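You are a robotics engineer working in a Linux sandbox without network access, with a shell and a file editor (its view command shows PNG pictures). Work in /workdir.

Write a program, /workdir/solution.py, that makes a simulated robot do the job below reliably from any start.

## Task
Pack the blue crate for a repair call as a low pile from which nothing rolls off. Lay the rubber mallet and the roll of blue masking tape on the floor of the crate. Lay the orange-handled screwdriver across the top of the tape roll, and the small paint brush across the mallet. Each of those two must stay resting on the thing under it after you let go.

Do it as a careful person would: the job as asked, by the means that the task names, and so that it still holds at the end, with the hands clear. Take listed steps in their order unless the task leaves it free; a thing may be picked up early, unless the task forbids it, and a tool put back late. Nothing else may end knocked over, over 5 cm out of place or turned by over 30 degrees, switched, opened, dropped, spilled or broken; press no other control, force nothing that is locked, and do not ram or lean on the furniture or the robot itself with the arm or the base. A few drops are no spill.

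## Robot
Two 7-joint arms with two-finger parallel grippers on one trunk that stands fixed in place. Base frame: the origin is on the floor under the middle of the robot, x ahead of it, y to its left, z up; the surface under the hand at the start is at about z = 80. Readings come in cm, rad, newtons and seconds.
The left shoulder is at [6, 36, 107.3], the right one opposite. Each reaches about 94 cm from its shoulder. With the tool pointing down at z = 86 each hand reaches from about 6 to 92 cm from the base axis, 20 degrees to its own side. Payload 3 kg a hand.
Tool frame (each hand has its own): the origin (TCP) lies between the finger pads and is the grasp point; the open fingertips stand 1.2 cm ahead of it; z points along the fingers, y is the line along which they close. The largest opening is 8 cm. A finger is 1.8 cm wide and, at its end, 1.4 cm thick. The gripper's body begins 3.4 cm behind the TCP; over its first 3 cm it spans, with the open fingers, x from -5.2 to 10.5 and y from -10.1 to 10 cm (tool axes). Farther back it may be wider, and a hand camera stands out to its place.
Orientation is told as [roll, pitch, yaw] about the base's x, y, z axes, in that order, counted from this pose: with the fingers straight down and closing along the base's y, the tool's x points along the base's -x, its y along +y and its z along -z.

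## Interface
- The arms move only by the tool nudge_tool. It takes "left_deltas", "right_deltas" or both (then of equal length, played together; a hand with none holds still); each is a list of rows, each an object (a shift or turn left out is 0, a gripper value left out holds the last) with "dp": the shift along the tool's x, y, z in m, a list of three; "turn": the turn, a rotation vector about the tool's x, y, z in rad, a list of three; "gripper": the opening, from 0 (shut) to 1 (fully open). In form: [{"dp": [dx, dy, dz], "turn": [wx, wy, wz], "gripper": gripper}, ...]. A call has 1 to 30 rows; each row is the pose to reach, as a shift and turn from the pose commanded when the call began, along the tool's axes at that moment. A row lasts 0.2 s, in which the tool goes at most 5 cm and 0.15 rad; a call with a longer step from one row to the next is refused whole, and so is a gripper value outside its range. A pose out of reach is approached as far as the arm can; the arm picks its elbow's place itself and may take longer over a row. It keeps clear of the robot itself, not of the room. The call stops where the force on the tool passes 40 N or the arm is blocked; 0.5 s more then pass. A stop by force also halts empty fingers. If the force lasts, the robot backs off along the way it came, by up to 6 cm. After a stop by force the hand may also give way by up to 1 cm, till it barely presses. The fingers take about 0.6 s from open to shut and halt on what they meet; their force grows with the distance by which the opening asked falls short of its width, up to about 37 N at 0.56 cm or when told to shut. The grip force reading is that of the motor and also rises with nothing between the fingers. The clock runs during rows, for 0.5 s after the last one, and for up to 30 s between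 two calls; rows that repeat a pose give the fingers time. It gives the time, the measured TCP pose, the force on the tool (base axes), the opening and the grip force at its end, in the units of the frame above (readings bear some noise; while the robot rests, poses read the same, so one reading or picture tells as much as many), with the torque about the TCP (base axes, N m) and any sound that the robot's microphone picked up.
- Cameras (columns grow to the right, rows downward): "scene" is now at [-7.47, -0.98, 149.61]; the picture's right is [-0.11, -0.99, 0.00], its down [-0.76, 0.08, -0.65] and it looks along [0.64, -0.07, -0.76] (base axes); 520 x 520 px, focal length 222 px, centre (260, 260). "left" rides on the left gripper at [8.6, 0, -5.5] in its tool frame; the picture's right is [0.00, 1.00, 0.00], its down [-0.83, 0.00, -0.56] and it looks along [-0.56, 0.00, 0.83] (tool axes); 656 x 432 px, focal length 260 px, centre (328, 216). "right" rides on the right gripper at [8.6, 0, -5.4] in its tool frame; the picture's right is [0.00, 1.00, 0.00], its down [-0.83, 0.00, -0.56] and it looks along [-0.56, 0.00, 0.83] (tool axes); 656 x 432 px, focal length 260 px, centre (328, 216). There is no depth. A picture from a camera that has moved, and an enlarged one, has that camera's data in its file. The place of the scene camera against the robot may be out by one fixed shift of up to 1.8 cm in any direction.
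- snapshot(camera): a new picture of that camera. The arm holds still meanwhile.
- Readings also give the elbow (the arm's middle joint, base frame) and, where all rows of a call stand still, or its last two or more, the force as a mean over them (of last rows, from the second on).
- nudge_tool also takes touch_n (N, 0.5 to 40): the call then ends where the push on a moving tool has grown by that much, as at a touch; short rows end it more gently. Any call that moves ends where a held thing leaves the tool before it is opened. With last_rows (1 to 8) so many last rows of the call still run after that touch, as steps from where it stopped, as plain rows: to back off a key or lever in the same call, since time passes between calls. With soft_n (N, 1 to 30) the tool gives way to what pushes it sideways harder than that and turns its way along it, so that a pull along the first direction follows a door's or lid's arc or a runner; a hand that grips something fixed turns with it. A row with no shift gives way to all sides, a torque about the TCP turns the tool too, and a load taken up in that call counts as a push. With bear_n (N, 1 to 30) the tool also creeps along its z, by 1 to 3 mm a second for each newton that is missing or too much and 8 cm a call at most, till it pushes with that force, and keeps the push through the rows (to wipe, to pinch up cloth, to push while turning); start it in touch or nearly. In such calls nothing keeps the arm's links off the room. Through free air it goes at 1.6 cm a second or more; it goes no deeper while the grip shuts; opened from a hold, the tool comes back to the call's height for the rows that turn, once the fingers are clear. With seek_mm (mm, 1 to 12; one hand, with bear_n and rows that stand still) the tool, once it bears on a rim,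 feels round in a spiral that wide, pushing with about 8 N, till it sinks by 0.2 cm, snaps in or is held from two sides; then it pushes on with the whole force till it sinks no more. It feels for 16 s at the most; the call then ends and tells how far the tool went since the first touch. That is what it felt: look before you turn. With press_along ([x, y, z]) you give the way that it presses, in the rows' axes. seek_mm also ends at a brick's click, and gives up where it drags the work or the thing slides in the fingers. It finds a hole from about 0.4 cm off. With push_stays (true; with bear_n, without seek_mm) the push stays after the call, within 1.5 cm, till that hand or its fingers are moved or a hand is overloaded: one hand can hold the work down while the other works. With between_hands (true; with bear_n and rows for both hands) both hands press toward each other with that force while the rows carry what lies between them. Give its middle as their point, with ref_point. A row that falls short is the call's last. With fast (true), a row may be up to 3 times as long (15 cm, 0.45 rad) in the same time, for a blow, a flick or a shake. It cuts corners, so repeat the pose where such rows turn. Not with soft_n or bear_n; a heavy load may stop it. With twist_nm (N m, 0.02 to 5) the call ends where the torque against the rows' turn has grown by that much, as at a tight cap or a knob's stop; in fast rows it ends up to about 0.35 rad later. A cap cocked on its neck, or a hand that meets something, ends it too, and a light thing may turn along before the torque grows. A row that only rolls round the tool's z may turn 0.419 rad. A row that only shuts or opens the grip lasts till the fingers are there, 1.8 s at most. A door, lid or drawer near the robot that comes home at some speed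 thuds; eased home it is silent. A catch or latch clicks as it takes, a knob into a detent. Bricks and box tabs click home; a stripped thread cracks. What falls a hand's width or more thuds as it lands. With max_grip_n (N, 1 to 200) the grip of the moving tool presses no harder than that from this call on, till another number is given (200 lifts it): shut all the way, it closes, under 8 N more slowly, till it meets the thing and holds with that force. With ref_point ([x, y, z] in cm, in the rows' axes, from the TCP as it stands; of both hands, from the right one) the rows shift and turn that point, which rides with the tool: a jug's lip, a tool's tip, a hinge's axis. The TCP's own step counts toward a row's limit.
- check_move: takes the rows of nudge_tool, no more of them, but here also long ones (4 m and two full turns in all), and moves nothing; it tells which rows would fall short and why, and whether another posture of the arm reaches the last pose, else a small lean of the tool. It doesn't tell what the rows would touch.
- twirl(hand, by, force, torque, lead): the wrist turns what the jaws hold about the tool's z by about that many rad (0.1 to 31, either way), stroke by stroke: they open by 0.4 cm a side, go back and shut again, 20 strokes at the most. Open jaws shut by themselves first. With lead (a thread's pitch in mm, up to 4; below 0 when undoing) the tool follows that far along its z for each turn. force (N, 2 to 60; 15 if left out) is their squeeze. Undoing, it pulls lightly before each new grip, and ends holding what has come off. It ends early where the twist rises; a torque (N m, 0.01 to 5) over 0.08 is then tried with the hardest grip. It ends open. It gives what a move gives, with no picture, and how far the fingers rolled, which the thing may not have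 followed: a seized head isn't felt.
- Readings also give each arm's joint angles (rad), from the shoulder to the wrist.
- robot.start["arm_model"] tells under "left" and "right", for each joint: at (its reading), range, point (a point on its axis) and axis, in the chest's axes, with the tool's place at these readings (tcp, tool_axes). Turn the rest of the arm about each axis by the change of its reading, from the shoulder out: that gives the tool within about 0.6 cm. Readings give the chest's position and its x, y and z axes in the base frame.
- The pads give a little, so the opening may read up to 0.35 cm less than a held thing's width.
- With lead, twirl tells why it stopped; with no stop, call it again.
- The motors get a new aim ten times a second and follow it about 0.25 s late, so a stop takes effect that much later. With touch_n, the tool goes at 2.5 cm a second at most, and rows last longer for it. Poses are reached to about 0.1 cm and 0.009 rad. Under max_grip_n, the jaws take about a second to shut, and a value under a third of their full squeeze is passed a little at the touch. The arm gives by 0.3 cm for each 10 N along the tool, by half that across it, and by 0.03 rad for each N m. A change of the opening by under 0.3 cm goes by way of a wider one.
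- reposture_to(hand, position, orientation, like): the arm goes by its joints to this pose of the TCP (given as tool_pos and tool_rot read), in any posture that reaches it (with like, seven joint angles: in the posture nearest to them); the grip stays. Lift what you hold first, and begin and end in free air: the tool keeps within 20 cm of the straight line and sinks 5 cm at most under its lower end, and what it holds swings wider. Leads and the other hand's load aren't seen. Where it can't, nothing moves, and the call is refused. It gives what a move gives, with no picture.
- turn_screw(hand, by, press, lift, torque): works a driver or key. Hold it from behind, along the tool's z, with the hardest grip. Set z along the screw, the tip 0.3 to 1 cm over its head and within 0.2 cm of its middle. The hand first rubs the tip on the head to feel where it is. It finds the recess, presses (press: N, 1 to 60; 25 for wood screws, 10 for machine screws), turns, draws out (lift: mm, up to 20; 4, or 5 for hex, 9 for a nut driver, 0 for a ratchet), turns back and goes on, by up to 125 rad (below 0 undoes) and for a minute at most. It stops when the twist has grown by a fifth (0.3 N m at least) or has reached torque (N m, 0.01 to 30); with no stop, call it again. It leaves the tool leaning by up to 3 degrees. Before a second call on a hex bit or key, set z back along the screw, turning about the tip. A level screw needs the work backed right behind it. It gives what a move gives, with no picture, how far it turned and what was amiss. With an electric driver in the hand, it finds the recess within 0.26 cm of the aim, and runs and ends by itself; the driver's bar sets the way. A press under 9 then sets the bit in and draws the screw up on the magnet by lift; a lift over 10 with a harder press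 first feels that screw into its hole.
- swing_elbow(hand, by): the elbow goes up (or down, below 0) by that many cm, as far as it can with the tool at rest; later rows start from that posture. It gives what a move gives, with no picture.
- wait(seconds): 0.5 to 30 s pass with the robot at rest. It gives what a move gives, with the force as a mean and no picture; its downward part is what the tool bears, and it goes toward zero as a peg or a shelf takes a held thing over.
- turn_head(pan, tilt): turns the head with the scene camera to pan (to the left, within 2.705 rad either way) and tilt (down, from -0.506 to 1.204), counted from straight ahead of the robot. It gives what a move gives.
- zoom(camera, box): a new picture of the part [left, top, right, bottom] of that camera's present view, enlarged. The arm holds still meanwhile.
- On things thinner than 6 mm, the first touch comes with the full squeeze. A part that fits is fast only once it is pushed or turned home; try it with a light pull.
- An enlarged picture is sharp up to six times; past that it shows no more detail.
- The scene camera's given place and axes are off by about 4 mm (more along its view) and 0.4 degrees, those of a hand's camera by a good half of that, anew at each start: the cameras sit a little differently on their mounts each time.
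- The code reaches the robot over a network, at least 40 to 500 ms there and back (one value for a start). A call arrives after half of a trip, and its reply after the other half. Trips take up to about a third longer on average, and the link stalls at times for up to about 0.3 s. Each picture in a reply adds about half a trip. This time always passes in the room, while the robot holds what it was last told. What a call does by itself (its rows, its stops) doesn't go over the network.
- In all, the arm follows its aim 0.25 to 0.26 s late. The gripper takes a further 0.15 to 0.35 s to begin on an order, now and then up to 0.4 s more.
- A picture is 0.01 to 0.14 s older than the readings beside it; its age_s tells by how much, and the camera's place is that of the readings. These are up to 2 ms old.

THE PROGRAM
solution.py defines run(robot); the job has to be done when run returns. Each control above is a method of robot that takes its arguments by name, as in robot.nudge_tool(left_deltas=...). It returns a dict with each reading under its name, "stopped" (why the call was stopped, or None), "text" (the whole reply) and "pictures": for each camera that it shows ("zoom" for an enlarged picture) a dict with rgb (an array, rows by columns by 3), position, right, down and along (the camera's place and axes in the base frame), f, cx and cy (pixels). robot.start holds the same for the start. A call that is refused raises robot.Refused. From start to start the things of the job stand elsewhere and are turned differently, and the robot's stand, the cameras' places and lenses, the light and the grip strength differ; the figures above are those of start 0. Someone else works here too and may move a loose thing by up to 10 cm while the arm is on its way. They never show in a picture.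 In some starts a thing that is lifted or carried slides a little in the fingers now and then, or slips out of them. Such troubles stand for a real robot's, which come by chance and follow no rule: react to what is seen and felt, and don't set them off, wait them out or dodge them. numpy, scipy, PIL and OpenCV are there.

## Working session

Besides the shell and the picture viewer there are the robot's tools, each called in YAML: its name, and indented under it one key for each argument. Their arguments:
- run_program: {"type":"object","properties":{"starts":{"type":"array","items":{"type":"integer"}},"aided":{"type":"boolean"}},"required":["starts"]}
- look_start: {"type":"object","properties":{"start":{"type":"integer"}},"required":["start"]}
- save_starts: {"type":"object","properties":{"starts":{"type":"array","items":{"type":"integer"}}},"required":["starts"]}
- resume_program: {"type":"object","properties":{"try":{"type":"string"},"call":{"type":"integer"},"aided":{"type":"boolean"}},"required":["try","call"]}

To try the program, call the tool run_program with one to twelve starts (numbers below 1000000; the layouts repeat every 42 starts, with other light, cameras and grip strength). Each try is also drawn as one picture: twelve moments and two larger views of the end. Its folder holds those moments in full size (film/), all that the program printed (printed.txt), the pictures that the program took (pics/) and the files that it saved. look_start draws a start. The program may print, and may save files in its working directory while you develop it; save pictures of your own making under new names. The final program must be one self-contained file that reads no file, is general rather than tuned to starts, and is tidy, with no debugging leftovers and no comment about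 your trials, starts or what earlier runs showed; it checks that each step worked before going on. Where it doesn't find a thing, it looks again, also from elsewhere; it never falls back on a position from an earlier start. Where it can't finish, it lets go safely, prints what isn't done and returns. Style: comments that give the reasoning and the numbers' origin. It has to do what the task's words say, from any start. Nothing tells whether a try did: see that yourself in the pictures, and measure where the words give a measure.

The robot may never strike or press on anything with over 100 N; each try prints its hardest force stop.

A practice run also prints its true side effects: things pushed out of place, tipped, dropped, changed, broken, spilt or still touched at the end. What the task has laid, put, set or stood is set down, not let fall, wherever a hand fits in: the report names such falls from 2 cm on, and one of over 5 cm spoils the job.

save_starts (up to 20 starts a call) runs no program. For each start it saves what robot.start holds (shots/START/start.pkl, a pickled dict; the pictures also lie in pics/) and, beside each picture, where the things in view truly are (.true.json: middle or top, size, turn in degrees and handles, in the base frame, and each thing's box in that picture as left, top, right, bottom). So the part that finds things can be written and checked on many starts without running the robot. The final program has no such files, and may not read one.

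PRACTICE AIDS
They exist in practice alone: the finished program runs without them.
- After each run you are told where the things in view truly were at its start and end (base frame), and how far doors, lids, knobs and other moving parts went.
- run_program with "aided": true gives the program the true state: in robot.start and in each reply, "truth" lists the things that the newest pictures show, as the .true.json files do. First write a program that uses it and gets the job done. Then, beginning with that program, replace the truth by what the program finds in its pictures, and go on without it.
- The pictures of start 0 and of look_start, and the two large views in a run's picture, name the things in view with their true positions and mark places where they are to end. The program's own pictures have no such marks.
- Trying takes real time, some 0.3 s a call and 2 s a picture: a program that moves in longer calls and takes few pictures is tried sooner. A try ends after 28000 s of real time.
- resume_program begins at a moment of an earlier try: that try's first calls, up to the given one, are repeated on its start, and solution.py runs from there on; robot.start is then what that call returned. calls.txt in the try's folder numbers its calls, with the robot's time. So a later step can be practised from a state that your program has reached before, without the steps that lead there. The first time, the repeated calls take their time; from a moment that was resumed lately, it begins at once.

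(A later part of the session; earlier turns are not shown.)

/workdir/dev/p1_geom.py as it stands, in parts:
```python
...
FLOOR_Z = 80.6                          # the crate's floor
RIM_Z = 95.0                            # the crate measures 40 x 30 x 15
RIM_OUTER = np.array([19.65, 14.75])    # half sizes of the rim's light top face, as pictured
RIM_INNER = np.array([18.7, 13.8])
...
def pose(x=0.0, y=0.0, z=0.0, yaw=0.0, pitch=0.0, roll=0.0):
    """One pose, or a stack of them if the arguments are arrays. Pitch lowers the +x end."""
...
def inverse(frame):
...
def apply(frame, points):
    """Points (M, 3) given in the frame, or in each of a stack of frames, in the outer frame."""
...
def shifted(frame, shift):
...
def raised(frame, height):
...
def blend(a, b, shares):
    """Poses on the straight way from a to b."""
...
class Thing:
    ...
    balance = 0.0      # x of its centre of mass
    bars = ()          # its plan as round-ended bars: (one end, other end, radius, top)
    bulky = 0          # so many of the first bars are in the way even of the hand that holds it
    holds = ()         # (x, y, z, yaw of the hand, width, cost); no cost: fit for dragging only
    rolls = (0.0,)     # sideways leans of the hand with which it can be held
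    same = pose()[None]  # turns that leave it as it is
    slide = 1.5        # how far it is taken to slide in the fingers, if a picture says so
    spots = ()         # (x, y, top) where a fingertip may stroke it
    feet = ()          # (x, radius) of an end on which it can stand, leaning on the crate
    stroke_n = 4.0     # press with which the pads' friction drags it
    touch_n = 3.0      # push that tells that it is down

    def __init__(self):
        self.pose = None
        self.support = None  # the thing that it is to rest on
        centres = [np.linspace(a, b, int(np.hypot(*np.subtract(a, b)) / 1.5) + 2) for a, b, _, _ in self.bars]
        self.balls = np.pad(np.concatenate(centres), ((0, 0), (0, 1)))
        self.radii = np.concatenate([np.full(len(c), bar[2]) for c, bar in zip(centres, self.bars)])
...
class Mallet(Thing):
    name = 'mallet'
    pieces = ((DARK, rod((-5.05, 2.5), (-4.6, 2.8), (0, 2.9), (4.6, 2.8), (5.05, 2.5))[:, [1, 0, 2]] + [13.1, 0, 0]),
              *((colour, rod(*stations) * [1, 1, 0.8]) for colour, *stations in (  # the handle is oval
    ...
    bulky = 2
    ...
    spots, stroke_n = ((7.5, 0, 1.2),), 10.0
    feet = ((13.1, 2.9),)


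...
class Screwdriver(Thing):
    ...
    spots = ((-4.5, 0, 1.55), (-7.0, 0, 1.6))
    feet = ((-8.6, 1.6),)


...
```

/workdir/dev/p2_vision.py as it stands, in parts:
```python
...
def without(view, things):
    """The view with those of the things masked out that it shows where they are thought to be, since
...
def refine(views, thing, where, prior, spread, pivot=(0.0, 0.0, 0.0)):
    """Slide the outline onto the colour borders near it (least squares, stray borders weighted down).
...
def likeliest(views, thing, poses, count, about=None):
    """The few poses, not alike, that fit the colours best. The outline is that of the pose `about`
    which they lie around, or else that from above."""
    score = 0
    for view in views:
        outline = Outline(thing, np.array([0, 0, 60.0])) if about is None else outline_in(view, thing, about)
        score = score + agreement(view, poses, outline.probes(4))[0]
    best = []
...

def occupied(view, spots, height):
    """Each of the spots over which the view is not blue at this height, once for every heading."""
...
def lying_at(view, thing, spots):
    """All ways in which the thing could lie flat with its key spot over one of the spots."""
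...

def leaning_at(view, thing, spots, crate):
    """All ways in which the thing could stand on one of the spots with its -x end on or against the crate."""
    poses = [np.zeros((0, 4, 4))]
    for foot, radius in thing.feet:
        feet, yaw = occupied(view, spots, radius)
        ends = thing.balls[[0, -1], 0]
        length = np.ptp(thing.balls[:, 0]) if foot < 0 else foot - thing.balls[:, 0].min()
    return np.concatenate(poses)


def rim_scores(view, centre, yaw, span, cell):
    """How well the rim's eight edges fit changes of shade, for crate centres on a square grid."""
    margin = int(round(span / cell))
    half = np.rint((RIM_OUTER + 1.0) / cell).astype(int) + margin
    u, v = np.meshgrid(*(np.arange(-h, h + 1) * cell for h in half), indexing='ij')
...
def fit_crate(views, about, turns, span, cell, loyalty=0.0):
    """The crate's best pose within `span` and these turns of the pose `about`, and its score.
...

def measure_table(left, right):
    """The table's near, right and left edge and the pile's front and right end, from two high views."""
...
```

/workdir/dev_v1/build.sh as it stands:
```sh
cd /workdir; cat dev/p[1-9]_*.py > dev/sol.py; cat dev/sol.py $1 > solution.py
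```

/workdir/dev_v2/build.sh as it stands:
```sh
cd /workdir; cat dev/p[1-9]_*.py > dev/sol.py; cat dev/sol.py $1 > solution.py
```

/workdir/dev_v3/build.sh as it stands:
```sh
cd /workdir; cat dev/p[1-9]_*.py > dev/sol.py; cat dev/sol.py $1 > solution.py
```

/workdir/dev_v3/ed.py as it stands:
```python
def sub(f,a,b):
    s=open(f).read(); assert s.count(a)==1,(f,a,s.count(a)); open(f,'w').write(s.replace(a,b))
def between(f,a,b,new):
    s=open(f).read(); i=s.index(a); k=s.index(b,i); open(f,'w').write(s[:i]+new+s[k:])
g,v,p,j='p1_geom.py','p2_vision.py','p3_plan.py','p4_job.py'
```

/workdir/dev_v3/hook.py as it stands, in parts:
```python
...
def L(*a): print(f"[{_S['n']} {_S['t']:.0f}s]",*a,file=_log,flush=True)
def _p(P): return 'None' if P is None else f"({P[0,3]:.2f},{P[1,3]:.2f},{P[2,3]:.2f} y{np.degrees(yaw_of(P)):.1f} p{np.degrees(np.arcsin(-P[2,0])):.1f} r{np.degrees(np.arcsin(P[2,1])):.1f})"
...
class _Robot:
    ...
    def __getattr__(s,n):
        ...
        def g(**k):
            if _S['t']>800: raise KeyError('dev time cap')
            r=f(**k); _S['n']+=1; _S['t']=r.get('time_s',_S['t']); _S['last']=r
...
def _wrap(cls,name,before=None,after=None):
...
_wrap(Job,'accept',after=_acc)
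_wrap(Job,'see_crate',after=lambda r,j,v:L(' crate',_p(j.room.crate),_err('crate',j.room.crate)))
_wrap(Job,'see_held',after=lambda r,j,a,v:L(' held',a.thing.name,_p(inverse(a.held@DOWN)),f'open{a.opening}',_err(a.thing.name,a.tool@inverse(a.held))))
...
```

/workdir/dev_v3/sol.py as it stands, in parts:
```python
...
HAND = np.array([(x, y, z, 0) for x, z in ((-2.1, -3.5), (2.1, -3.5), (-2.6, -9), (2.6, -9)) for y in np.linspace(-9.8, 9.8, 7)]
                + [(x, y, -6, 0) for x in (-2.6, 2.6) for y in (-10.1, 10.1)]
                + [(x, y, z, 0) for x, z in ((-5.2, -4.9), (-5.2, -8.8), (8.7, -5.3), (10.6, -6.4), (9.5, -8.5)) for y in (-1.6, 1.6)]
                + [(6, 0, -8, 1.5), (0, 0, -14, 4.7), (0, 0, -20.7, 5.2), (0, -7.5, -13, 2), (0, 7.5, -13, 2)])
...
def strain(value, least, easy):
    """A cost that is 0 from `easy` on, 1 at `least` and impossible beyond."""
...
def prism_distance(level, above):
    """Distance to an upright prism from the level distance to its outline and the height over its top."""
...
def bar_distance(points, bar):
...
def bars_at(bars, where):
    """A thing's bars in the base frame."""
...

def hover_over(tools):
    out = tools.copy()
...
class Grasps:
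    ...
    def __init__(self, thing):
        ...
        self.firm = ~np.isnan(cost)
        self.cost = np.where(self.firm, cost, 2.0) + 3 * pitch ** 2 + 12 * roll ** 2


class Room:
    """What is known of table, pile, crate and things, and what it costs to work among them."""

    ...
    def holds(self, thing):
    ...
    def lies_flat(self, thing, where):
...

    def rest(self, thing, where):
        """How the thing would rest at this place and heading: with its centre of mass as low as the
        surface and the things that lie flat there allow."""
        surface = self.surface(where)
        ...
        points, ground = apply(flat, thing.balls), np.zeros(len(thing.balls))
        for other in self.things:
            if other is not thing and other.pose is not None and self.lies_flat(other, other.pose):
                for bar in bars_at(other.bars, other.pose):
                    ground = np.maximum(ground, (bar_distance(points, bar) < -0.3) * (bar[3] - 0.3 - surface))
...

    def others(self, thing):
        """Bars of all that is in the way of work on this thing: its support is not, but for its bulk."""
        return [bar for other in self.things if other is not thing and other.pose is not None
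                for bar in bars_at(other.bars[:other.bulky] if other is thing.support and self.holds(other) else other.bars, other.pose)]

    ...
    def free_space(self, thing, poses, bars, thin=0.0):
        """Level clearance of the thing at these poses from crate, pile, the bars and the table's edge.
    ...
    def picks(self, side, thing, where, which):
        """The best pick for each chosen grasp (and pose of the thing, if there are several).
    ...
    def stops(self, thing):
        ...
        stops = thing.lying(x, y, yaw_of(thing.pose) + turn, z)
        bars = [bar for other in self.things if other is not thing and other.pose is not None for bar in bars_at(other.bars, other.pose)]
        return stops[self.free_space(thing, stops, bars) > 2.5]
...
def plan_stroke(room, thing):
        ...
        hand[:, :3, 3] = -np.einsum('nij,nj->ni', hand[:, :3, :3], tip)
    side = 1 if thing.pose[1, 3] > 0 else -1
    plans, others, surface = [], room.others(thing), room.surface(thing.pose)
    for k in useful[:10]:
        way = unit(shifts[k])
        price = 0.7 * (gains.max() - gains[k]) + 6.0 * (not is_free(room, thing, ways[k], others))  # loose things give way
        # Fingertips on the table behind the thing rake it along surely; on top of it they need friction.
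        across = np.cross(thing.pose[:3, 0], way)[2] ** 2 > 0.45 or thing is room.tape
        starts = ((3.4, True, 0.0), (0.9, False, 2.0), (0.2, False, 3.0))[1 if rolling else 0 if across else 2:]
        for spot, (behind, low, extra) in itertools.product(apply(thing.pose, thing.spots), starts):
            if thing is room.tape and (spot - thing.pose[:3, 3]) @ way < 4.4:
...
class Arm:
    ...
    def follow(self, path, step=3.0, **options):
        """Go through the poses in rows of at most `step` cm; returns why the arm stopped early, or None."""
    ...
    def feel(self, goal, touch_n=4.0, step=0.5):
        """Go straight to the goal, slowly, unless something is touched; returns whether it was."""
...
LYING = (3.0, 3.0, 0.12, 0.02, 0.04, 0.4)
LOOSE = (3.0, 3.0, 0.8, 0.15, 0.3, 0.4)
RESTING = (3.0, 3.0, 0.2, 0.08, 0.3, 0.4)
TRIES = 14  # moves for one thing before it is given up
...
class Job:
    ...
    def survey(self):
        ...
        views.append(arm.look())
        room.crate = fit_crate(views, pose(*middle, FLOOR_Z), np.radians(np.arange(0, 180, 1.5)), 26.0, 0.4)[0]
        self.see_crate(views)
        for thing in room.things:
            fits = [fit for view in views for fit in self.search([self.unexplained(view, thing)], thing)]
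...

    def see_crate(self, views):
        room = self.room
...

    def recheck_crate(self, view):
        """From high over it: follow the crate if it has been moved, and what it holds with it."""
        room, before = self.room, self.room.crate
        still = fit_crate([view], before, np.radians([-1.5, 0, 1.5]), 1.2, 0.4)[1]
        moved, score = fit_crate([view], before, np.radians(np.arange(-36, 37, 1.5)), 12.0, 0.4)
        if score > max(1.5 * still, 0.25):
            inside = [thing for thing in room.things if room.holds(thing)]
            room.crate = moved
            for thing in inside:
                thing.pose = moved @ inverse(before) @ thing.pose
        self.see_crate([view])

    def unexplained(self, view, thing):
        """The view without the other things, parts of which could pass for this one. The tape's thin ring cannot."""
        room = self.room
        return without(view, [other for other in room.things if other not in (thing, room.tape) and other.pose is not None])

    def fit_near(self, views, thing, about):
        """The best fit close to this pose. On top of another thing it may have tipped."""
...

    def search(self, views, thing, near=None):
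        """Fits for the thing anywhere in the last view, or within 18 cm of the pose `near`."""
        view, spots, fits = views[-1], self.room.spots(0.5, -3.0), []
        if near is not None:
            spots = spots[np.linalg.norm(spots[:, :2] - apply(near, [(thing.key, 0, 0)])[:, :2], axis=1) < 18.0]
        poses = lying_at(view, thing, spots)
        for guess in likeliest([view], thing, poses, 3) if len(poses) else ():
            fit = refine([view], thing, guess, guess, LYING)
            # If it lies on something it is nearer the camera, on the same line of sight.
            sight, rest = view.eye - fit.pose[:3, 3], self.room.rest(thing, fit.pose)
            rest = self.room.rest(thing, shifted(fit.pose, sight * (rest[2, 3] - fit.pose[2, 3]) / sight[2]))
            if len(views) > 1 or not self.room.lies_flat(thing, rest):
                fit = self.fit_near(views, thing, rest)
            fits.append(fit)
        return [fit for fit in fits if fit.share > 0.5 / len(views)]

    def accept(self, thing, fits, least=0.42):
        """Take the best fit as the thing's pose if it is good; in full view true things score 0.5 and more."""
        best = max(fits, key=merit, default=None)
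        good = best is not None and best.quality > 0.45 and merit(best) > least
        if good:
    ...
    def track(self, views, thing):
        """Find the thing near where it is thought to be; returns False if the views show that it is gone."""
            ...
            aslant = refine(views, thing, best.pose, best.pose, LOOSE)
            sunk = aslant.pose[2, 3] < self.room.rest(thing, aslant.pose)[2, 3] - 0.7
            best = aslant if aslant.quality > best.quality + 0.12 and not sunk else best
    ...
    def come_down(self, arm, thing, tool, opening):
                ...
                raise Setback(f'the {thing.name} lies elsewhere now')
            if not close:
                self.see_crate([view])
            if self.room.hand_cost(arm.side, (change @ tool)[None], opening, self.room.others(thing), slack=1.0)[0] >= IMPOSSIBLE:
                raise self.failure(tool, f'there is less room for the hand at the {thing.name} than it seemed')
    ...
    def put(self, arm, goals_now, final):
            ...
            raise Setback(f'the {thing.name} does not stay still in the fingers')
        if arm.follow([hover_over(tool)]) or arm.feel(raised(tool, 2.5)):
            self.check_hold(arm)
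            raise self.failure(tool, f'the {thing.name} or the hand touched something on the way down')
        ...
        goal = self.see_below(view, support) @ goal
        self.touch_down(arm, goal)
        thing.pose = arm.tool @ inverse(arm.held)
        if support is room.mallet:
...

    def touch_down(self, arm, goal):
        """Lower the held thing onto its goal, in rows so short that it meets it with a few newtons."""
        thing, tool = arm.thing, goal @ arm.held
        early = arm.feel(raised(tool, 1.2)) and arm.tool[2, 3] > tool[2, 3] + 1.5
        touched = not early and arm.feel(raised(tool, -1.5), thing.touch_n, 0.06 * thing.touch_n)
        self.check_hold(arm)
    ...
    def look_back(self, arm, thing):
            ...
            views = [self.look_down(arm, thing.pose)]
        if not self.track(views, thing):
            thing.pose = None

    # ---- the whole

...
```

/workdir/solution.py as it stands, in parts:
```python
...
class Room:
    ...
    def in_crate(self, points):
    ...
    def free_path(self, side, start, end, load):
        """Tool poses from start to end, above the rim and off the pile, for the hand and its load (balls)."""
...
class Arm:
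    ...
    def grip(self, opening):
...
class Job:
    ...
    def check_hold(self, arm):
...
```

```bash
cd /workdir/dev && python - <<'E'
from ed import *
sub(g,"""    feet = ()          # (x, radius) of an end on which it can stand, leaning on the crate
""","""    foot = None        # x and radius of the end on which it stands if it falls across the rim
""")
sub(g,"feet = ((13.1, 2.9),)","foot = 13.1, 2.9")
sub(g,"feet = ((-8.6, 1.6),)","foot = -8.6, 1.6")
between(v,"def leaning_at(","def rim_scores",'''def leaning_at(view, thing, spots, crate):
    """All ways in which the thing could have its foot on one of the spots and lean on the crate."""
    foot, radius = thing.foot
    feet, yaw = occupied(view, spots, radius)
    steps = np.arange(3.0, np.abs(thing.balls[:, 0] - foot).max() + 1.5, 0.25)
    plan = apply(inverse(crate) @ pose(*feet.T, yaw), np.outer(-np.sign(foot) * steps, (1, 0, 0)))
    wall = (np.abs(plan[..., :2]) < RIM_OUTER).all(-1) & (np.abs(plan[..., :2]) > RIM_INNER).any(-1)
    run = steps[wall.argmax(1)]
    # It lies on the rim, its axis about 1.5 cm higher, or if it is too short for that ends at the wall.
    slope = np.minimum(np.arctan2(RIM_Z + 1.5 - feet[:, 2] - radius, run), np.arccos(run / steps[-1]))
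    return (raised(pose(*feet.T, yaw, np.sign(foot) * slope), radius) @ pose(-foot))[wall.any(1) & (slope > 0.15)]


''')
# --- planner
sub(p,"""        self.cost = np.where(self.firm, cost, 2.0) + 3 * pitch ** 2 + 12 * roll ** 2
""","""        self.cost = np.where(self.firm, cost, 2.0) + 3 * pitch ** 2 + 12 * roll ** 2
        body = apply(self.tool, HAND[:, :3])  # leaning far, it would meet the thing itself
        free = [prism_distance(bar_distance(body, bar), body[..., 2] - bar[3]) for bar in bars_at(thing.bars, pose())]
        self.cost += strain((np.min(free, 0) - HAND[:, 3]).min(-1), 0.0, 1.0)
""")
sub(p,'''    def rest(self, thing, where):
        """How the thing would rest at this place and heading: with its centre of mass as low as the
        surface and the things that lie flat there allow."""''','''    def rest(self, thing, where, others):
        """How the thing would rest at this place and heading: with its centre of mass as low as the
        surface and those of the others that lie flat there allow."""''')
sub(p,"""        for other in self.things:
            if other is not thing and other.pose is not None and self.lies_flat(other, other.pose):
""","""        for other in others:
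            if self.lies_flat(other, other.pose):
""")
sub(p,'''    def others(self, thing):''','''    def known(self, but):
        return [thing for thing in self.things if thing is not but and thing.pose is not None]

    def others(self, thing):''')
sub(p,"""        return [bar for other in self.things if other is not thing and other.pose is not None
                for bar in""","""        return [bar for other in self.known(but=thing)
                for bar in""")
sub(p,"""        bars = [bar for other in self.things if other is not thing and other.pose is not None for bar in bars_at(other.bars, other.pose)]""",
"""        bars = [bar for other in self.known(but=thing) for bar in bars_at(other.bars, other.pose)]""")
sub(p,"""    side = 1 if thing.pose[1, 3] > 0 else -1
    plans, others, surface = [], room.others(thing), room.surface(thing.pose)
    for k in useful[:10]:
""","""    side = 1 if thing.pose[1, 3] > 0 else -1
    grasps = room.grasps[thing]
    firm = np.flatnonzero(grasps.firm)
    for k in useful:  # a stroke after which the thing can be picked up is worth more
        gains[k] -= 0.5 * min(15.0, np.min(room.picks(side, thing, ways[k, -1], firm)[0] + grasps.cost[firm]))
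    useful.sort(key=lambda k: -gains[k])
    plans, others, surface = [], room.others(thing), room.surface(thing.pose)
    for k in useful[:10]:
""")
sub(p,"price = 0.7 * (gains.max() - gains[k])","price = 0.7 * (gains[useful[0]] - gains[k])")
# --- job
sub(j,"""        room.crate = fit_crate(views, pose(*middle, FLOOR_Z), np.radians(np.arange(0, 180, 1.5)), 26.0, 0.4)[0]
        self.see_crate(views)
""","""        rough = fit_crate(views, pose(*middle, FLOOR_Z), np.radians(np.arange(0, 180, 1.5)), 26.0, 0.4)[0]
        room.crate = refine_crate(views, rough)
""")
between(j,"    def see_crate(self, views):","    def fit_near",'''    def recheck_crate(self, view):
        """From high over it: follow the crate if it has been moved, and what it holds with it."""
        room, before = self.room, self.room.crate
        still = fit_crate([view], before, np.radians([-1.5, 0, 1.5]), 1.2, 0.4)[1]
        moved, score = fit_crate([view], before, np.radians(np.arange(-36, 37, 1.5)), 12.0, 0.4)
        if score > max(1.5 * still, 0.25):
            inside = [thing for thing in room.things if room.holds(thing)]
            room.crate = refine_crate([view], moved)
            for thing in inside:
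                thing.pose = room.crate @ inverse(before) @ thing.pose
        else:  # one view is no better than all those before it
            room.crate = blend(before, refine_crate([view], before), [0.5])[0]

    def unexplained(self, view, thing):
        return without(view, self.room.known(but=thing))

''')
sub(v,"def measure_table(",'''def refine_crate(views, about):
    return fit_crate(views, about, np.radians(np.arange(-2.0, 2.1, 0.5)), 1.6, 0.1, loyalty=0.015)[0]


def measure_table(''')
between(j,"    def search(self","    def accept",'''    def search(self, views, thing, near=None):
        """Fits for the thing anywhere in the last view, or within 18 cm of the pose `near`."""
        room, view, fits = self.room, views[-1], []
        spots = room.spots(0.5, -3.0)
        if near is not None:
            spots = spots[np.linalg.norm(spots[:, :2] - apply(near, [(thing.key, 0, 0)])[:, :2], axis=1) < 18.0]
        for guess in likeliest([view], thing, lying_at(view, thing, spots), 3):
            fit = refine([view], thing, guess, guess, LYING)
            # If it lies on something it is nearer the camera, on the same line of sight.
            sight = view.eye - fit.pose[:3, 3]
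            lift = room.rest(thing, fit.pose, view.present)[2, 3] - fit.pose[2, 3]
            rest = room.rest(thing, shifted(fit.pose, sight * lift / sight[2]), view.present)
            fits.append(self.fit_near(views, thing, rest) if len(views) > 1 or not room.lies_flat(thing, rest) else fit)
        if thing.foot and self.tries[thing]:  # once handled, it may have fallen across the rim
            spots = spots[(spots[:, :2] - spots[:1, :2]) % 1.0 @ [1, 1] < 0.1]
            for guess in likeliest([view], thing, leaning_at(view, thing, spots, room.crate), 2):
                fits.append(refine(views, thing, guess, guess, LEANING))
        return [fit for fit in fits if fit.share > 0.5 / len(views)]

''')
sub(v,'''    which they lie around, or else that from above."""
''','''    which they lie around, or else that from above."""
    if not len(poses):
        return []
''')
sub(j,"RESTING = (3.0","LEANING = (0.5, 1.0, 0.3, 0.15, 0.05, 0.1)\nRESTING = (3.0")
sub(j,"self.room.rest(thing, aslant.pose)[2, 3]","self.room.rest(thing, aslant.pose, views[-1].present)[2, 3]")
sub(j,"""            if not close:
                self.see_crate([view])
""","")
sub(j,"""        if arm.follow([hover_over(tool)]) or arm.feel(raised(tool, 2.5)):
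""","""        # If it sits otherwise in the fingers than it seems it touches early; that will do for a stop.
        leeway = 1.5 if final else 4.0
        if arm.follow([hover_over(tool)]) or arm.feel(raised(tool, leeway + 1.0)):
""")
sub(j,"self.touch_down(arm, goal)\n","self.touch_down(arm, goal, leeway)\n")
sub(j,"def touch_down(self, arm, goal):","def touch_down(self, arm, goal, leeway):")
sub(j,"> tool[2, 3] + 1.5\n        touched = not early and arm.feel(raised(tool, -1.5),","> tool[2, 3] + leeway\n        touched = not early and arm.feel(raised(tool, -leeway),")
sub(j,"""        if not self.track(views, thing):
            thing.pose = None

    # ---- the whole""","""        beside = [other for other in self.room.known(but=thing) if other not in self.laid
                  and self.room.free_space(thing, thing.pose, bars_at(other.bars, other.pose), only_bars=True) < 2.0]
        for seen in (*beside, thing):  # it may have pushed its neighbours along
            if not self.track(views, seen):
                seen.pose = None

    # ---- the whole""")
sub(j,"""        beside = [other for other in self.room.known(but=thing) if other not in self.laid
                  and self.room.free_space(thing, thing.pose, bars_at(other.bars, other.pose), only_bars=True) < 2.0]
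""","""        beside = [other for other in self.room.known(but=thing) if other not in self.laid and apart(thing, other) < 2.0]
""")
sub(p,"def hover_over(tools):",'''def apart(thing, other):
    """Level clearance between two things."""
    points = apply(thing.pose, thing.balls)
    return min((bar_distance(points, bar) - thing.radii).min() for bar in bars_at(other.bars, other.pose))


def hover_over(tools):''')
sub('hook.py',"_wrap(Job,'see_crate',after","_wrap(Job,'recheck_crate',after")
E
bash build.sh dev/hook.py; sed -i 's/j=Job.__new__(Job); j.room=r=room_of(k); line=.*/j=Job.__new__(Job); j.room=r=room_of(k); j.tries=dict.fromkeys(r.things,0); line=""/' t6.py; cat t5.py | head -20; (python t3.py > /tmp/t3.txt 2>&1 &) ; python t6.py 2>&1 | tail -22; cat /tmp/t3.txt
```

```text
# replay track / see_held on a run's pictures
from rp import *
import types,time
def fakejob(s):
    j=Job.__new__(Job); j.room=r=Room(); r.near,r.right,r.left,r.pile_front,r.pile_end=(47,-50.5,43,100,-36.5); r.crate=s['crate']
    for t in r.things: t.pose=s['est'][t.name]
    return j
def err(P,t):
    d=apply(inverse(pose(*t['centre'],np.radians(t['yaw']))),[P[:3,3]])[0]
    return f"d{d.round(2)} yaw{np.degrees(wrap(yaw_of(P)-np.radians(t['yaw']))):.1f} p{np.degrees(-np.arcsin(P[2,0])):.1f} tilt{t['tilt']}"
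if __name__=='__main__':
  S=shots('012_start11'); N=sorted(S)
  for ns,name in (((14,),'mallet'),((17,),'mallet'),((47,),'mallet'),((67,69),'mallet'),((95,97),'tape'),((125,127),'screwdriver'),((130,),'brush'),((133,),'brush'),((166,168),'brush'),((170,172),'brush'),((170,172),'mallet'),((170,172),'tape'),((170,172),'screwdriver'),((175,),'brush'),((178,),'brush'),((203,205),'brush'),((208,),'brush'),((245,),'mallet')):
    ns=[min(N,key=lambda k:abs(k-n)) for n in ns]
    s=S[ns[-1]]; j=fakejob(s); t=[t for t in j.room.things if t.name==name][0]
    for o in j.room.things:
        if o.name=='mallet' and j.room.holds(o): o.pose=o.lying(*o.pose[:2,3],yaw_of(o.pose),FLOOR_Z)
        if o.name=='brush' and j.room.holds(o): o.pose=o.pose.copy(); o.pose[2,3]=84.3
    acc=j.accept; out=[]
    j.accept=lambda th,f:(out.append(f[0]),acc(th,f))[1]
0  | mal 0.78 e0.4 f0.10 | tap 0.95 e0.5 f0.22 | scr 0.54 e0.4 f0.32 | bru 0.79 e0.3 f0.31 4.2
1  | mal 0.62 e1.0 f0.07 | tap 0.97 e0.4 f0.38 | scr 0.61 e0.5 f0.38 | bru 0.73 e0.1 f0.27 4.5
2  | mal 0.73 e0.1 f0.12 | tap 0.92 e0.4 f0.25 | scr 0.65 e0.4 f0.40 | bru 0.74 e0.4 f0.34 8.8
3  | mal 0.63 e1.0 f0.04 | tap 0.99 e0.1 f0.35 | scr 0.61 e0.3 f0.33 | bru 0.82 e0.2 f0.26 4.8
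4  | mal 0.75 e0.2 f0.15 | tap 0.96 e0.1 f0.21 | scr 0.48 e0.1 f0.34 | bru 0.83 e0.3 f0.21 3.2
5  | mal 0.72 e0.4 f0.07 | tap 0.92 e0.1 f0.50 | scr 0.52 e0.2 f0.35 | bru 0.70 e0.3 f0.40 5.3
6  | mal 0.84 e0.2 f0.04 | tap 0.96 e0.2 f0.31 | scr 0.58 e0.6 f0.40 | bru 0.60 e0.2 f0.31 6.1
7  | mal 0.74 e0.3 f0.07 | tap 0.98 e0.0 f0.20 | scr 0.62 e0.9 f0.29 | bru 0.81 e0.7 f0.30 4.0
8  | mal 0.78 e0.1 f0.09 | tap 0.97 e0.1 f0.23 | scr 0.67 e0.3 f0.37 | bru 0.81 e0.4 f0.31 3.8
9  | mal 0.63 e0.3 f0.10 | tap 0.96 e0.2 f0.20 | scr 0.51 e0.1 f0.29 | bru 0.73 e0.3 f0.16 3.6
10  | mal 0.74 e0.7 f0.11 | tap 0.89 e0.3 f0.36 | scr 0.72 e0.2 f0.41 | bru 0.71 e0.5 f0.21 6.3
11  | mal 0.77 e0.5 f0.10 | tap 0.98 e0.5 f0.45 | scr 0.64 e0.2 f0.39 | bru 0.83 e0.4 f0.36 5.4
12  | mal 0.66 e0.6 f0.10 | tap 0.92 e0.1 f0.23 | scr 0.63 e0.5 f0.43 | bru 0.83 e0.2 f0.31 7.7
13  | mal 0.60 e0.3 f0.08 | tap 0.97 e0.2 f0.44 | scr 0.50 e0.2 f0.43 | bru 0.85 e0.1 f0.37 6.2
14  | mal 0.77 e0.7 f0.07 | tap 0.86 e0.3 f0.37 | scr 0.55 e0.1 f0.33 | bru 0.67 e0.2 f0.29 5.6
15  | mal 0.82 e0.2 f0.11 | tap 0.98 e0.1 f0.42 | scr 0.55 e0.4 f0.26 | bru 0.81 e0.1 f0.25 5.4
16  | mal 0.72 e0.6 f0.07 | tap 0.95 e0.3 f0.33 | scr 0.55 e0.3 f0.42 | bru 0.91 e0.5 f0.25 7.7
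17  | mal 0.65 e0.2 f0.14 | tap 0.97 e0.1 f0.42 | scr 0.52 e0.3 f0.19 | bru 0.80 e0.6 f0.26 7.4
18  | mal 0.74 e0.6 f0.14 | tap 0.92 e0.2 f0.27 | scr 0.63 e0.8 f0.35 | bru 0.85 e0.4 f0.26 7.7
19  | mal 0.65 e0.6 f0.09 | tap 0.93 e0.4 f0.31 | scr 0.52 e0.5 f0.30 | bru 0.75 e0.2 f0.31 6.3
0 (-1, 1) | mal liftL(12,15d*->58,-8,60) R(1,0d) | tap L(0,0d) | scr R(5,28d) | bru strokeR(1,28d,z81.9,3,-7) R(5,0d*) 5.3
1 (1, 1) | mal liftL(3,7d->66,16,153) R(1,7d) | tap L(1,7d) | scr R(1,14d) | bru R(1,7d) 1.8
2 (-1, -1) | mal L(2,7d) | tap L(0,0d) | scr R(0,5d) | bru R(1,0d) 1.8
3 (1, 1) | mal L(2,15d) | tap L(0,0d) | scr R(2,8d) | bru R(1,0d) 2.0
4 (-1, -1) | mal liftL(2,7d->70,12,-180) R(1,7d) | tap L(1,7d) | scr R(3,9d) | bru R(1,0d) 1.7
5 (-1, 1) | mal L(2,14d) | tap L(1,7d) | scr strokeR(11,28d,z84.6,-4,-2) R(7,9d) | bru R(2,7d) 2.6
6 (-1, 1) | mal R(2,7d) | tap L(1,0d) | scr strokeR(12,48d,z84.7,-3,1) strokeR(10,41d,z84.7,-4,1) strokeR(9,28d,z84.4,-4,1) strokeR(9,28d,z84.4,-4,1) R(4,9d) | bru R(1,0d) 5.1
7 (-1, -1) | mal R(2,7d) | tap R(4,7d*) | scr R(2,8d) | bru R(1,0d) 1.2
8 (1, 1) | mal R(2,0d) | tap L(0,0d) | scr dragR(3,7d->70,-48,-21) R(0,0d) | bru R(1,0d) 3.0
9 (-1, -1) | mal liftL(3,7d->70,12,-67) R(1,7d) | tap R(0,7d) | scr liftR(10,21d->62,8,-178) R(0,0d) | bru R(1,0d) 2.3
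10 (1, -1) | mal R(2,10d) | tap L(4,21d) | scr R(9,9d*) | bru R(1,0d) 2.8
11 (-1, -1) | mal L(1,7d) | tap L(0,0d) | scr R(1,8d) | bru R(1,0d) 1.7
12 (-1, -1) | mal L(4,22d) | tap L(1,7d) | scr R(0,0d) | bru R(1,0d) 1.6
13 (-1, -1) | mal L(1,15d) | tap L(0,0d) | scr strokeR(12,41d,z84.9,-4,-0) strokeR(10,41d,z84.9,-4,-1) R(10,9d*) | bru R(1,0d) 4.7
14 (1, 1) | mal liftL(4,0d->59,12,86) R(1,7d) | tap liftL(3,21d->63,20,10) R(0,7d) | scr strokeR(2,21d,z84.5,1,-4) R(6,16d) | bru R(1,0d) 1.8
15 (-1, 1) | mal R(1,0d) | tap L(1,7d) | scr R(1,8d) | bru R(1,0d) 1.8
16 (1, -1) | mal R(5,0d*) | tap L(1,7d) | scr R(7,9d*) | bru R(1,0d) 1.6
17 (-1, -1) | mal liftL(6,15d->67,20,-122) R(2,7d) | tap L(1,7d) | scr dragR(7,14d->79,-40,-146) R(1,8d) | bru R(1,0d) 2.6
18 (1, 1) | mal L(1,7d) | tap L(3,28d) | scr R(3,14d) | bru R(3,0d) 1.7
19 (1, 1) | mal L(3,19d) | tap L(0,0d) | scr dragR(5,7d->66,-44,-135) R(0,8d) | bru R(1,0d) 2.7
```

```bash
cd /workdir/dev && cat > drop.py <<'E'

# ===== DEV: forced drops over the rim =====
_D=dict(n={},rng=None)
_travel=Job.travel
def _t(j,arm,goal,exactly=True):
    t=arm.thing
    if _D['rng'] is None: _D['rng']=np.random.default_rng(int(abs(arm.tool[0,3])*1000))
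    if t is not None and _D['n'].get(t.name,0)<1 and j.room.in_crate(goal[None,:3,3])[0] and not j.room.in_crate(arm.tool[None,:3,3])[0]:
        load=np.c_[apply(inverse(arm.held),t.balls),t.radii]
        path=j.room.free_path(arm.side,arm.tool,goal,load)
        path=np.concatenate([blend(a,b,[0,.25,.5,.75]) for a,b in zip(path[:-1],path[1:])])
        com=apply(path@inverse(arm.held),[(t.balance,0,0)])[:,0]
        uv=np.abs(apply(inverse(j.room.crate),com)[:,:2]); d=(RIM_INNER+.5-uv).min(1)
        want=_D['rng'].uniform(-1,1)*(9 if t.name=='mallet' else 4)
        k=int(np.argmin(np.abs(d-want)))
        _D['n'][t.name]=_D['n'].get(t.name,0)+1
        arm.follow(list(path[:k+1:2]),3.0)
        L('FORCED DROP',t.name,f'inside by {d[k]:.1f}',_p(arm.tool@inverse(arm.held)))
        arm.grip(8.0); arm.grip(0.0); j.check_hold(arm)
    return _travel(j,arm,goal,exactly)
Job.travel=_t
E
sed -i "s/if _S\['t'\]>800/if _S['t']>1000/" hook.py
bash build.sh "dev/hook.py dev/drop.py"; tail -5 ../solution.py
```

```text
        arm.follow(list(path[:k+1:2]),3.0)
        L('FORCED DROP',t.name,f'inside by {d[k]:.1f}',_p(arm.tool@inverse(arm.held)))
        arm.grip(8.0); arm.grip(0.0); j.check_hold(arm)
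    return _travel(j,arm,goal,exactly)
Job.travel=_t
```

run_program:
  starts: [0,12,15,18,11,1]
  aided: true

```text
start 0: the program ran to its end; ended at 382 s after 152 calls; force stops 0; side effects: mallet was dropped, not set down; rubber mallet was let fall 18 cm into its place; picture: runs/017_start0/film.png
truly, at the start (base frame, cm): rubber mallet middle [65.9, 20.0, 82.9], turned -180.0 degrees; blue crate top [62.2, -8.6, 80.6], turned 80.0 degrees; masking tape middle [65.9, 32.0, 81.2], turned 90.0 degrees; cross screwdriver middle [97.1, -46.9, 81.5], turned 0.0 degrees; paint brush middle [59.4, -35.2, 80.6], turned -172.0 degrees; blue crate middle [62.2, -8.6, 87.5], turned 80.0 degrees; wound stator middle [104.4, 19.8, 93.5], turned 180.0 degrees; wound stator middle [104.3, 15.4, 97.2], turned -180.0 degrees; wound stator middle [104.4, 24.2, 89.8], turned 90.0 degrees
truly, at the end (base frame, cm): rubber mallet middle [69.0, 14.0, 83.2], turned 176.0 degrees; masking tape middle [65.9, 32.0, 81.2], turned 90.0 degrees; cross screwdriver middle [97.1, -46.9, 81.5], turned 0.0 degrees; paint brush middle [59.4, -35.2, 80.6], turned -172.0 degrees
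Trying again: the mallet slipped out of the fingers.
Trying again: the mallet is not where it was.
Trying again: the mallet lies elsewhere now.
Trying again: the mallet lies elsewhere now.
Trying again: the mallet did not follow the stroke.
Trying again: there is less room for the hand at the mallet than it seemed.
Trying again: the mallet lies where neither hand can get at it.
Trying again: the mallet lies elsewhere now.
Trying again: the mallet lies elsewhere now.
Trying again: the mallet did not follow the stroke.
Trying again: the mallet is not where it was.
Trying again: the mallet lies elsewhere now.
Trying again: the mallet lies elsewhere now.
Trying again: the hand touched something over the mallet.
Not finished: too many setbacks with the mallet. Not in place: mallet, tape, screwdriver, brush.

start 12: the program ran to its end; ended at 706 s after 381 calls; force stops 0; side effects: tape was dropped, not set down; masking tape was let fall 5 cm into its place; picture: runs/017_start12/film.png
truly, at the start (base frame, cm): rubber mallet middle [81.9, 20.0, 82.9], turned -180.0 degrees; blue crate top [72.1, -10.4, 80.6], turned 7.0 degrees; masking tape middle [83.1, 33.0, 81.2], turned 173.0 degrees; cross screwdriver middle [78.9, -40.8, 81.5], turned -114.0 degrees; paint brush middle [61.9, -46.7, 80.6], turned -172.0 degrees; blue crate middle [72.1, -10.4, 87.5], turned 7.0 degrees
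truly, at the end (base frame, cm): rubber mallet middle [71.5, -5.9, 83.5], turned -14.0 degrees; blue crate top [72.2, -9.8, 80.6], turned 7.0 degrees; masking tape middle [68.9, 2.4, 86.2], turned -172.0 degrees; cross screwdriver middle [78.9, -40.8, 81.5], turned -114.0 degrees; paint brush middle [61.9, -46.7, 80.6], turned -172.0 degrees
Trying again: the mallet slipped out of the fingers.
Trying again: the tape is not where it was.
Trying again: the tape slipped out of the fingers.
Trying again: the tape does not stay still in the fingers.
Trying again: the tape slipped out of the fingers.
Trying again: the left arm was stopped on its way.
Trying again: the tape does not stay still in the fingers.
Trying again: the tape does not stay still in the fingers.
Trying again: the tape does not stay still in the fingers.
Trying again: the tape does not stay still in the fingers.
Trying again: the tape does not stay still in the fingers.
Trying again: the tape does not stay still in the fingers.
Trying again: the tape does not stay still in the fingers.
Trying again: the tape slipped out of the fingers.
Trying again: the tape does not stay still in the fingers.
Not finished: too many setbacks with the tape. Not in place: tape, screwdriver, brush.

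start 15: the program ran to its end; ended at 383 s after 188 calls; force stops 1, the hardest at 58 N; side effects: screwdriver was dropped, not set down; cross screwdriver was let fall 20 cm into its place; picture: runs/017_start15/film.png
truly, at the start (base frame, cm): rubber mallet middle [66.0, 20.0, 82.9], turned -180.0 degrees; blue crate top [69.2, -11.3, 80.6], turned -78.0 degrees; masking tape middle [60.7, 32.6, 81.2], turned -86.0 degrees; cross screwdriver middle [75.6, -41.1, 81.5], turned 175.0 degrees; paint brush middle [55.2, -43.7, 80.6], turned 75.0 degrees; blue crate middle [69.2, -11.3, 87.5], turned -78.0 degrees
truly, at the end (base frame, cm): rubber mallet middle [65.4, -13.3, 83.5], turned -57.0 degrees; blue crate top [69.3, -12.8, 80.6], turned -77.0 degrees; masking tape middle [70.3, -4.3, 81.8], turned -44.0 degrees; cross screwdriver middle [73.2, -29.7, 81.8], turned -169.0 degrees; paint brush middle [55.2, -43.7, 80.6], turned 75.0 degrees
Trying again: the mallet slipped out of the fingers.
Trying again: the right arm was stopped on its way.
Trying again: the mallet lies elsewhere now.
Trying again: the tape slipped out of the fingers.
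Trying again: the screwdriver lies elsewhere now.
Trying again: the screwdriver slipped out of the fingers.
Trying again: the screwdriver slipped out of the fingers.
Trying again: the screwdriver lies where neither hand can get at it.
Trying again: the screwdriver lies where neither hand can get at it.
Trying again: the screwdriver lies where neither hand can get at it.
Trying again: the screwdriver lies where neither hand can get at it.
Trying again: the screwdriver lies where neither hand can get at it.
Trying again: the screwdriver lies where neither hand can get at it.
Trying again: the screwdriver lies where neither hand can get at it.
Trying again: the screwdriver lies where neither hand can get at it.
Trying again: the screwdriver lies where neither hand can get at it.
Trying again: the screwdriver lies where neither hand can get at it.
Trying again: the screwdriver lies where neither hand can get at it.
Not finished: too many setbacks with the screwdriver. Not in place: screwdriver, brush.

start 18: the program ran to its end; ended at 374 s after 163 calls; force stops 0; side effects: screwdriver was dropped, not set down; cross screwdriver was let fall 18 cm into its place; picture: runs/017_start18/film.png
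truly, at the start (base frame, cm): rubber mallet middle [76.0, 21.4, 82.9], turned -180.0 degrees; blue crate top [67.4, -7.4, 80.6], turned -5.0 degrees; masking tape middle [94.5, 36.3, 81.2], turned -52.0 degrees; cross screwdriver middle [93.6, -38.1, 81.5], turned 30.0 degrees; paint brush middle [71.9, -44.2, 80.6], turned 85.0 degrees; blue crate middle [67.4, -7.4, 87.5], turned -5.0 degrees
truly, at the end (base frame, cm): rubber mallet middle [67.8, -3.2, 81.9], turned -26.0 degrees; blue crate top [67.4, -7.5, 80.6], turned -5.0 degrees; masking tape middle [59.1, -9.0, 81.8], turned 160.0 degrees; cross screwdriver middle [75.4, -18.6, 81.4], turned 164.0 degrees; paint brush middle [71.9, -44.2, 80.6], turned 85.0 degrees
Trying again: the mallet slipped out of the fingers.
Trying again: the tape slipped out of the fingers.
Trying again: the screwdriver slipped out of the fingers.
Trying again: the screwdriver lies where neither hand can get at it.
Trying again: the screwdriver lies where neither hand can get at it.
Trying again: the screwdriver lies where neither hand can get at it.
Trying again: the screwdriver lies where neither hand can get at it.
Trying again: the screwdriver lies where neither hand can get at it.
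Trying again: the screwdriver lies where neither hand can get at it.
Trying again: the screwdriver lies where neither hand can get at it.
Trying again: the screwdriver lies where neither hand can get at it.
Trying again: the screwdriver lies where neither hand can get at it.
Trying again: the screwdriver lies where neither hand can get at it.
Trying again: the screwdriver lies where neither hand can get at it.
Trying again: the screwdriver lies where neither hand can get at it.
Trying again: the screwdriver lies where neither hand can get at it.
Not finished: too many setbacks with the screwdriver. Not in place: screwdriver, brush.

start 11: the program ran to its end; ended at 867 s after 424 calls; force stops 0; side effects: brush was dropped, not set down; paint brush was let fall 19 cm into its place; picture: runs/017_start11/film.png
truly, at the start (base frame, cm): rubber mallet middle [82.6, 26.3, 82.9], turned -180.0 degrees; blue crate top [71.0, -5.6, 80.6], turned -110.0 degrees; masking tape middle [68.2, 39.4, 81.2], turned -88.0 degrees; cross screwdriver middle [85.4, -43.5, 81.5], turned 42.0 degrees; paint brush middle [61.7, -46.4, 80.6], turned 170.0 degrees; blue crate middle [71.0, -5.6, 87.5], turned -110.0 degrees
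truly, at the end (base frame, cm): rubber mallet middle [67.5, -4.1, 83.5], turned -89.0 degrees; masking tape middle [76.1, 0.5, 81.8], turned 4.0 degrees; cross screwdriver middle [77.1, -2.5, 84.1], turned -78.0 degrees; paint brush middle [67.2, -23.9, 82.3], turned 155.0 degrees
Trying again: the mallet slipped out of the fingers.
Trying again: the mallet did not follow the stroke.
Trying again: the mallet did not follow the stroke.
Trying again: the tape slipped out of the fingers.
Trying again: the screwdriver slipped out of the fingers.
Trying again: the screwdriver slipped out of the fingers.
Trying again: the screwdriver slipped out of the fingers.
Trying again: the brush slipped out of the fingers.
Trying again: the brush lies where neither hand can get at it.
Trying again: the brush lies where neither hand can get at it.
Trying again: the brush lies where neither hand can get at it.
Trying again: the brush lies where neither hand can get at it.
Not finished: the brush is nowhere to be seen. Not in place: brush.

start 1: the program ran to its end; ended at 789 s after 386 calls; force stops 0; side effects: screwdriver was dropped, not set down; tape was dropped, not set down; picture: runs/017_start1/film.png
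truly, at the start (base frame, cm): rubber mallet middle [71.0, 19.2, 82.9], turned 3.0 degrees; blue crate top [73.8, -13.2, 80.6], turned 148.0 degrees; masking tape middle [76.1, 32.0, 81.2], turned 90.0 degrees; cross screwdriver middle [78.3, -49.7, 81.5], turned 34.0 degrees; paint brush middle [53.3, -42.5, 80.6], turned 173.0 degrees; blue crate middle [73.8, -13.2, 87.5], turned 148.0 degrees
truly, at the end (base frame, cm): rubber mallet middle [76.8, -9.4, 83.5], turned -52.0 degrees; blue crate top [74.4, -13.3, 80.6], turned 149.0 degrees; masking tape middle [66.1, -8.1, 81.8], turned -126.0 degrees; cross screwdriver middle [77.9, -19.1, 82.1], turned -66.0 degrees; paint brush middle [53.3, -42.5, 80.6], turned 173.0 degrees
Trying again: the mallet slipped out of the fingers.
Trying again: the tape slipped out of the fingers.
Trying again: the screwdriver slipped out of the fingers.
Trying again: the screwdriver did not follow the stroke.
Trying again: the screwdriver did not follow the stroke.
Trying again: the screwdriver lies where neither hand can get at it.
Trying again: the screwdriver lies where neither hand can get at it.
Trying again: the fingers missed the screwdriver.
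Trying again: the fingers missed the screwdriver.
Trying again: the fingers missed the screwdriver.
Trying again: the fingers missed the screwdriver.
Trying again: the fingers missed the screwdriver.
Not finished: too many setbacks with the screwdriver. Not in place: screwdriver, brush.
```

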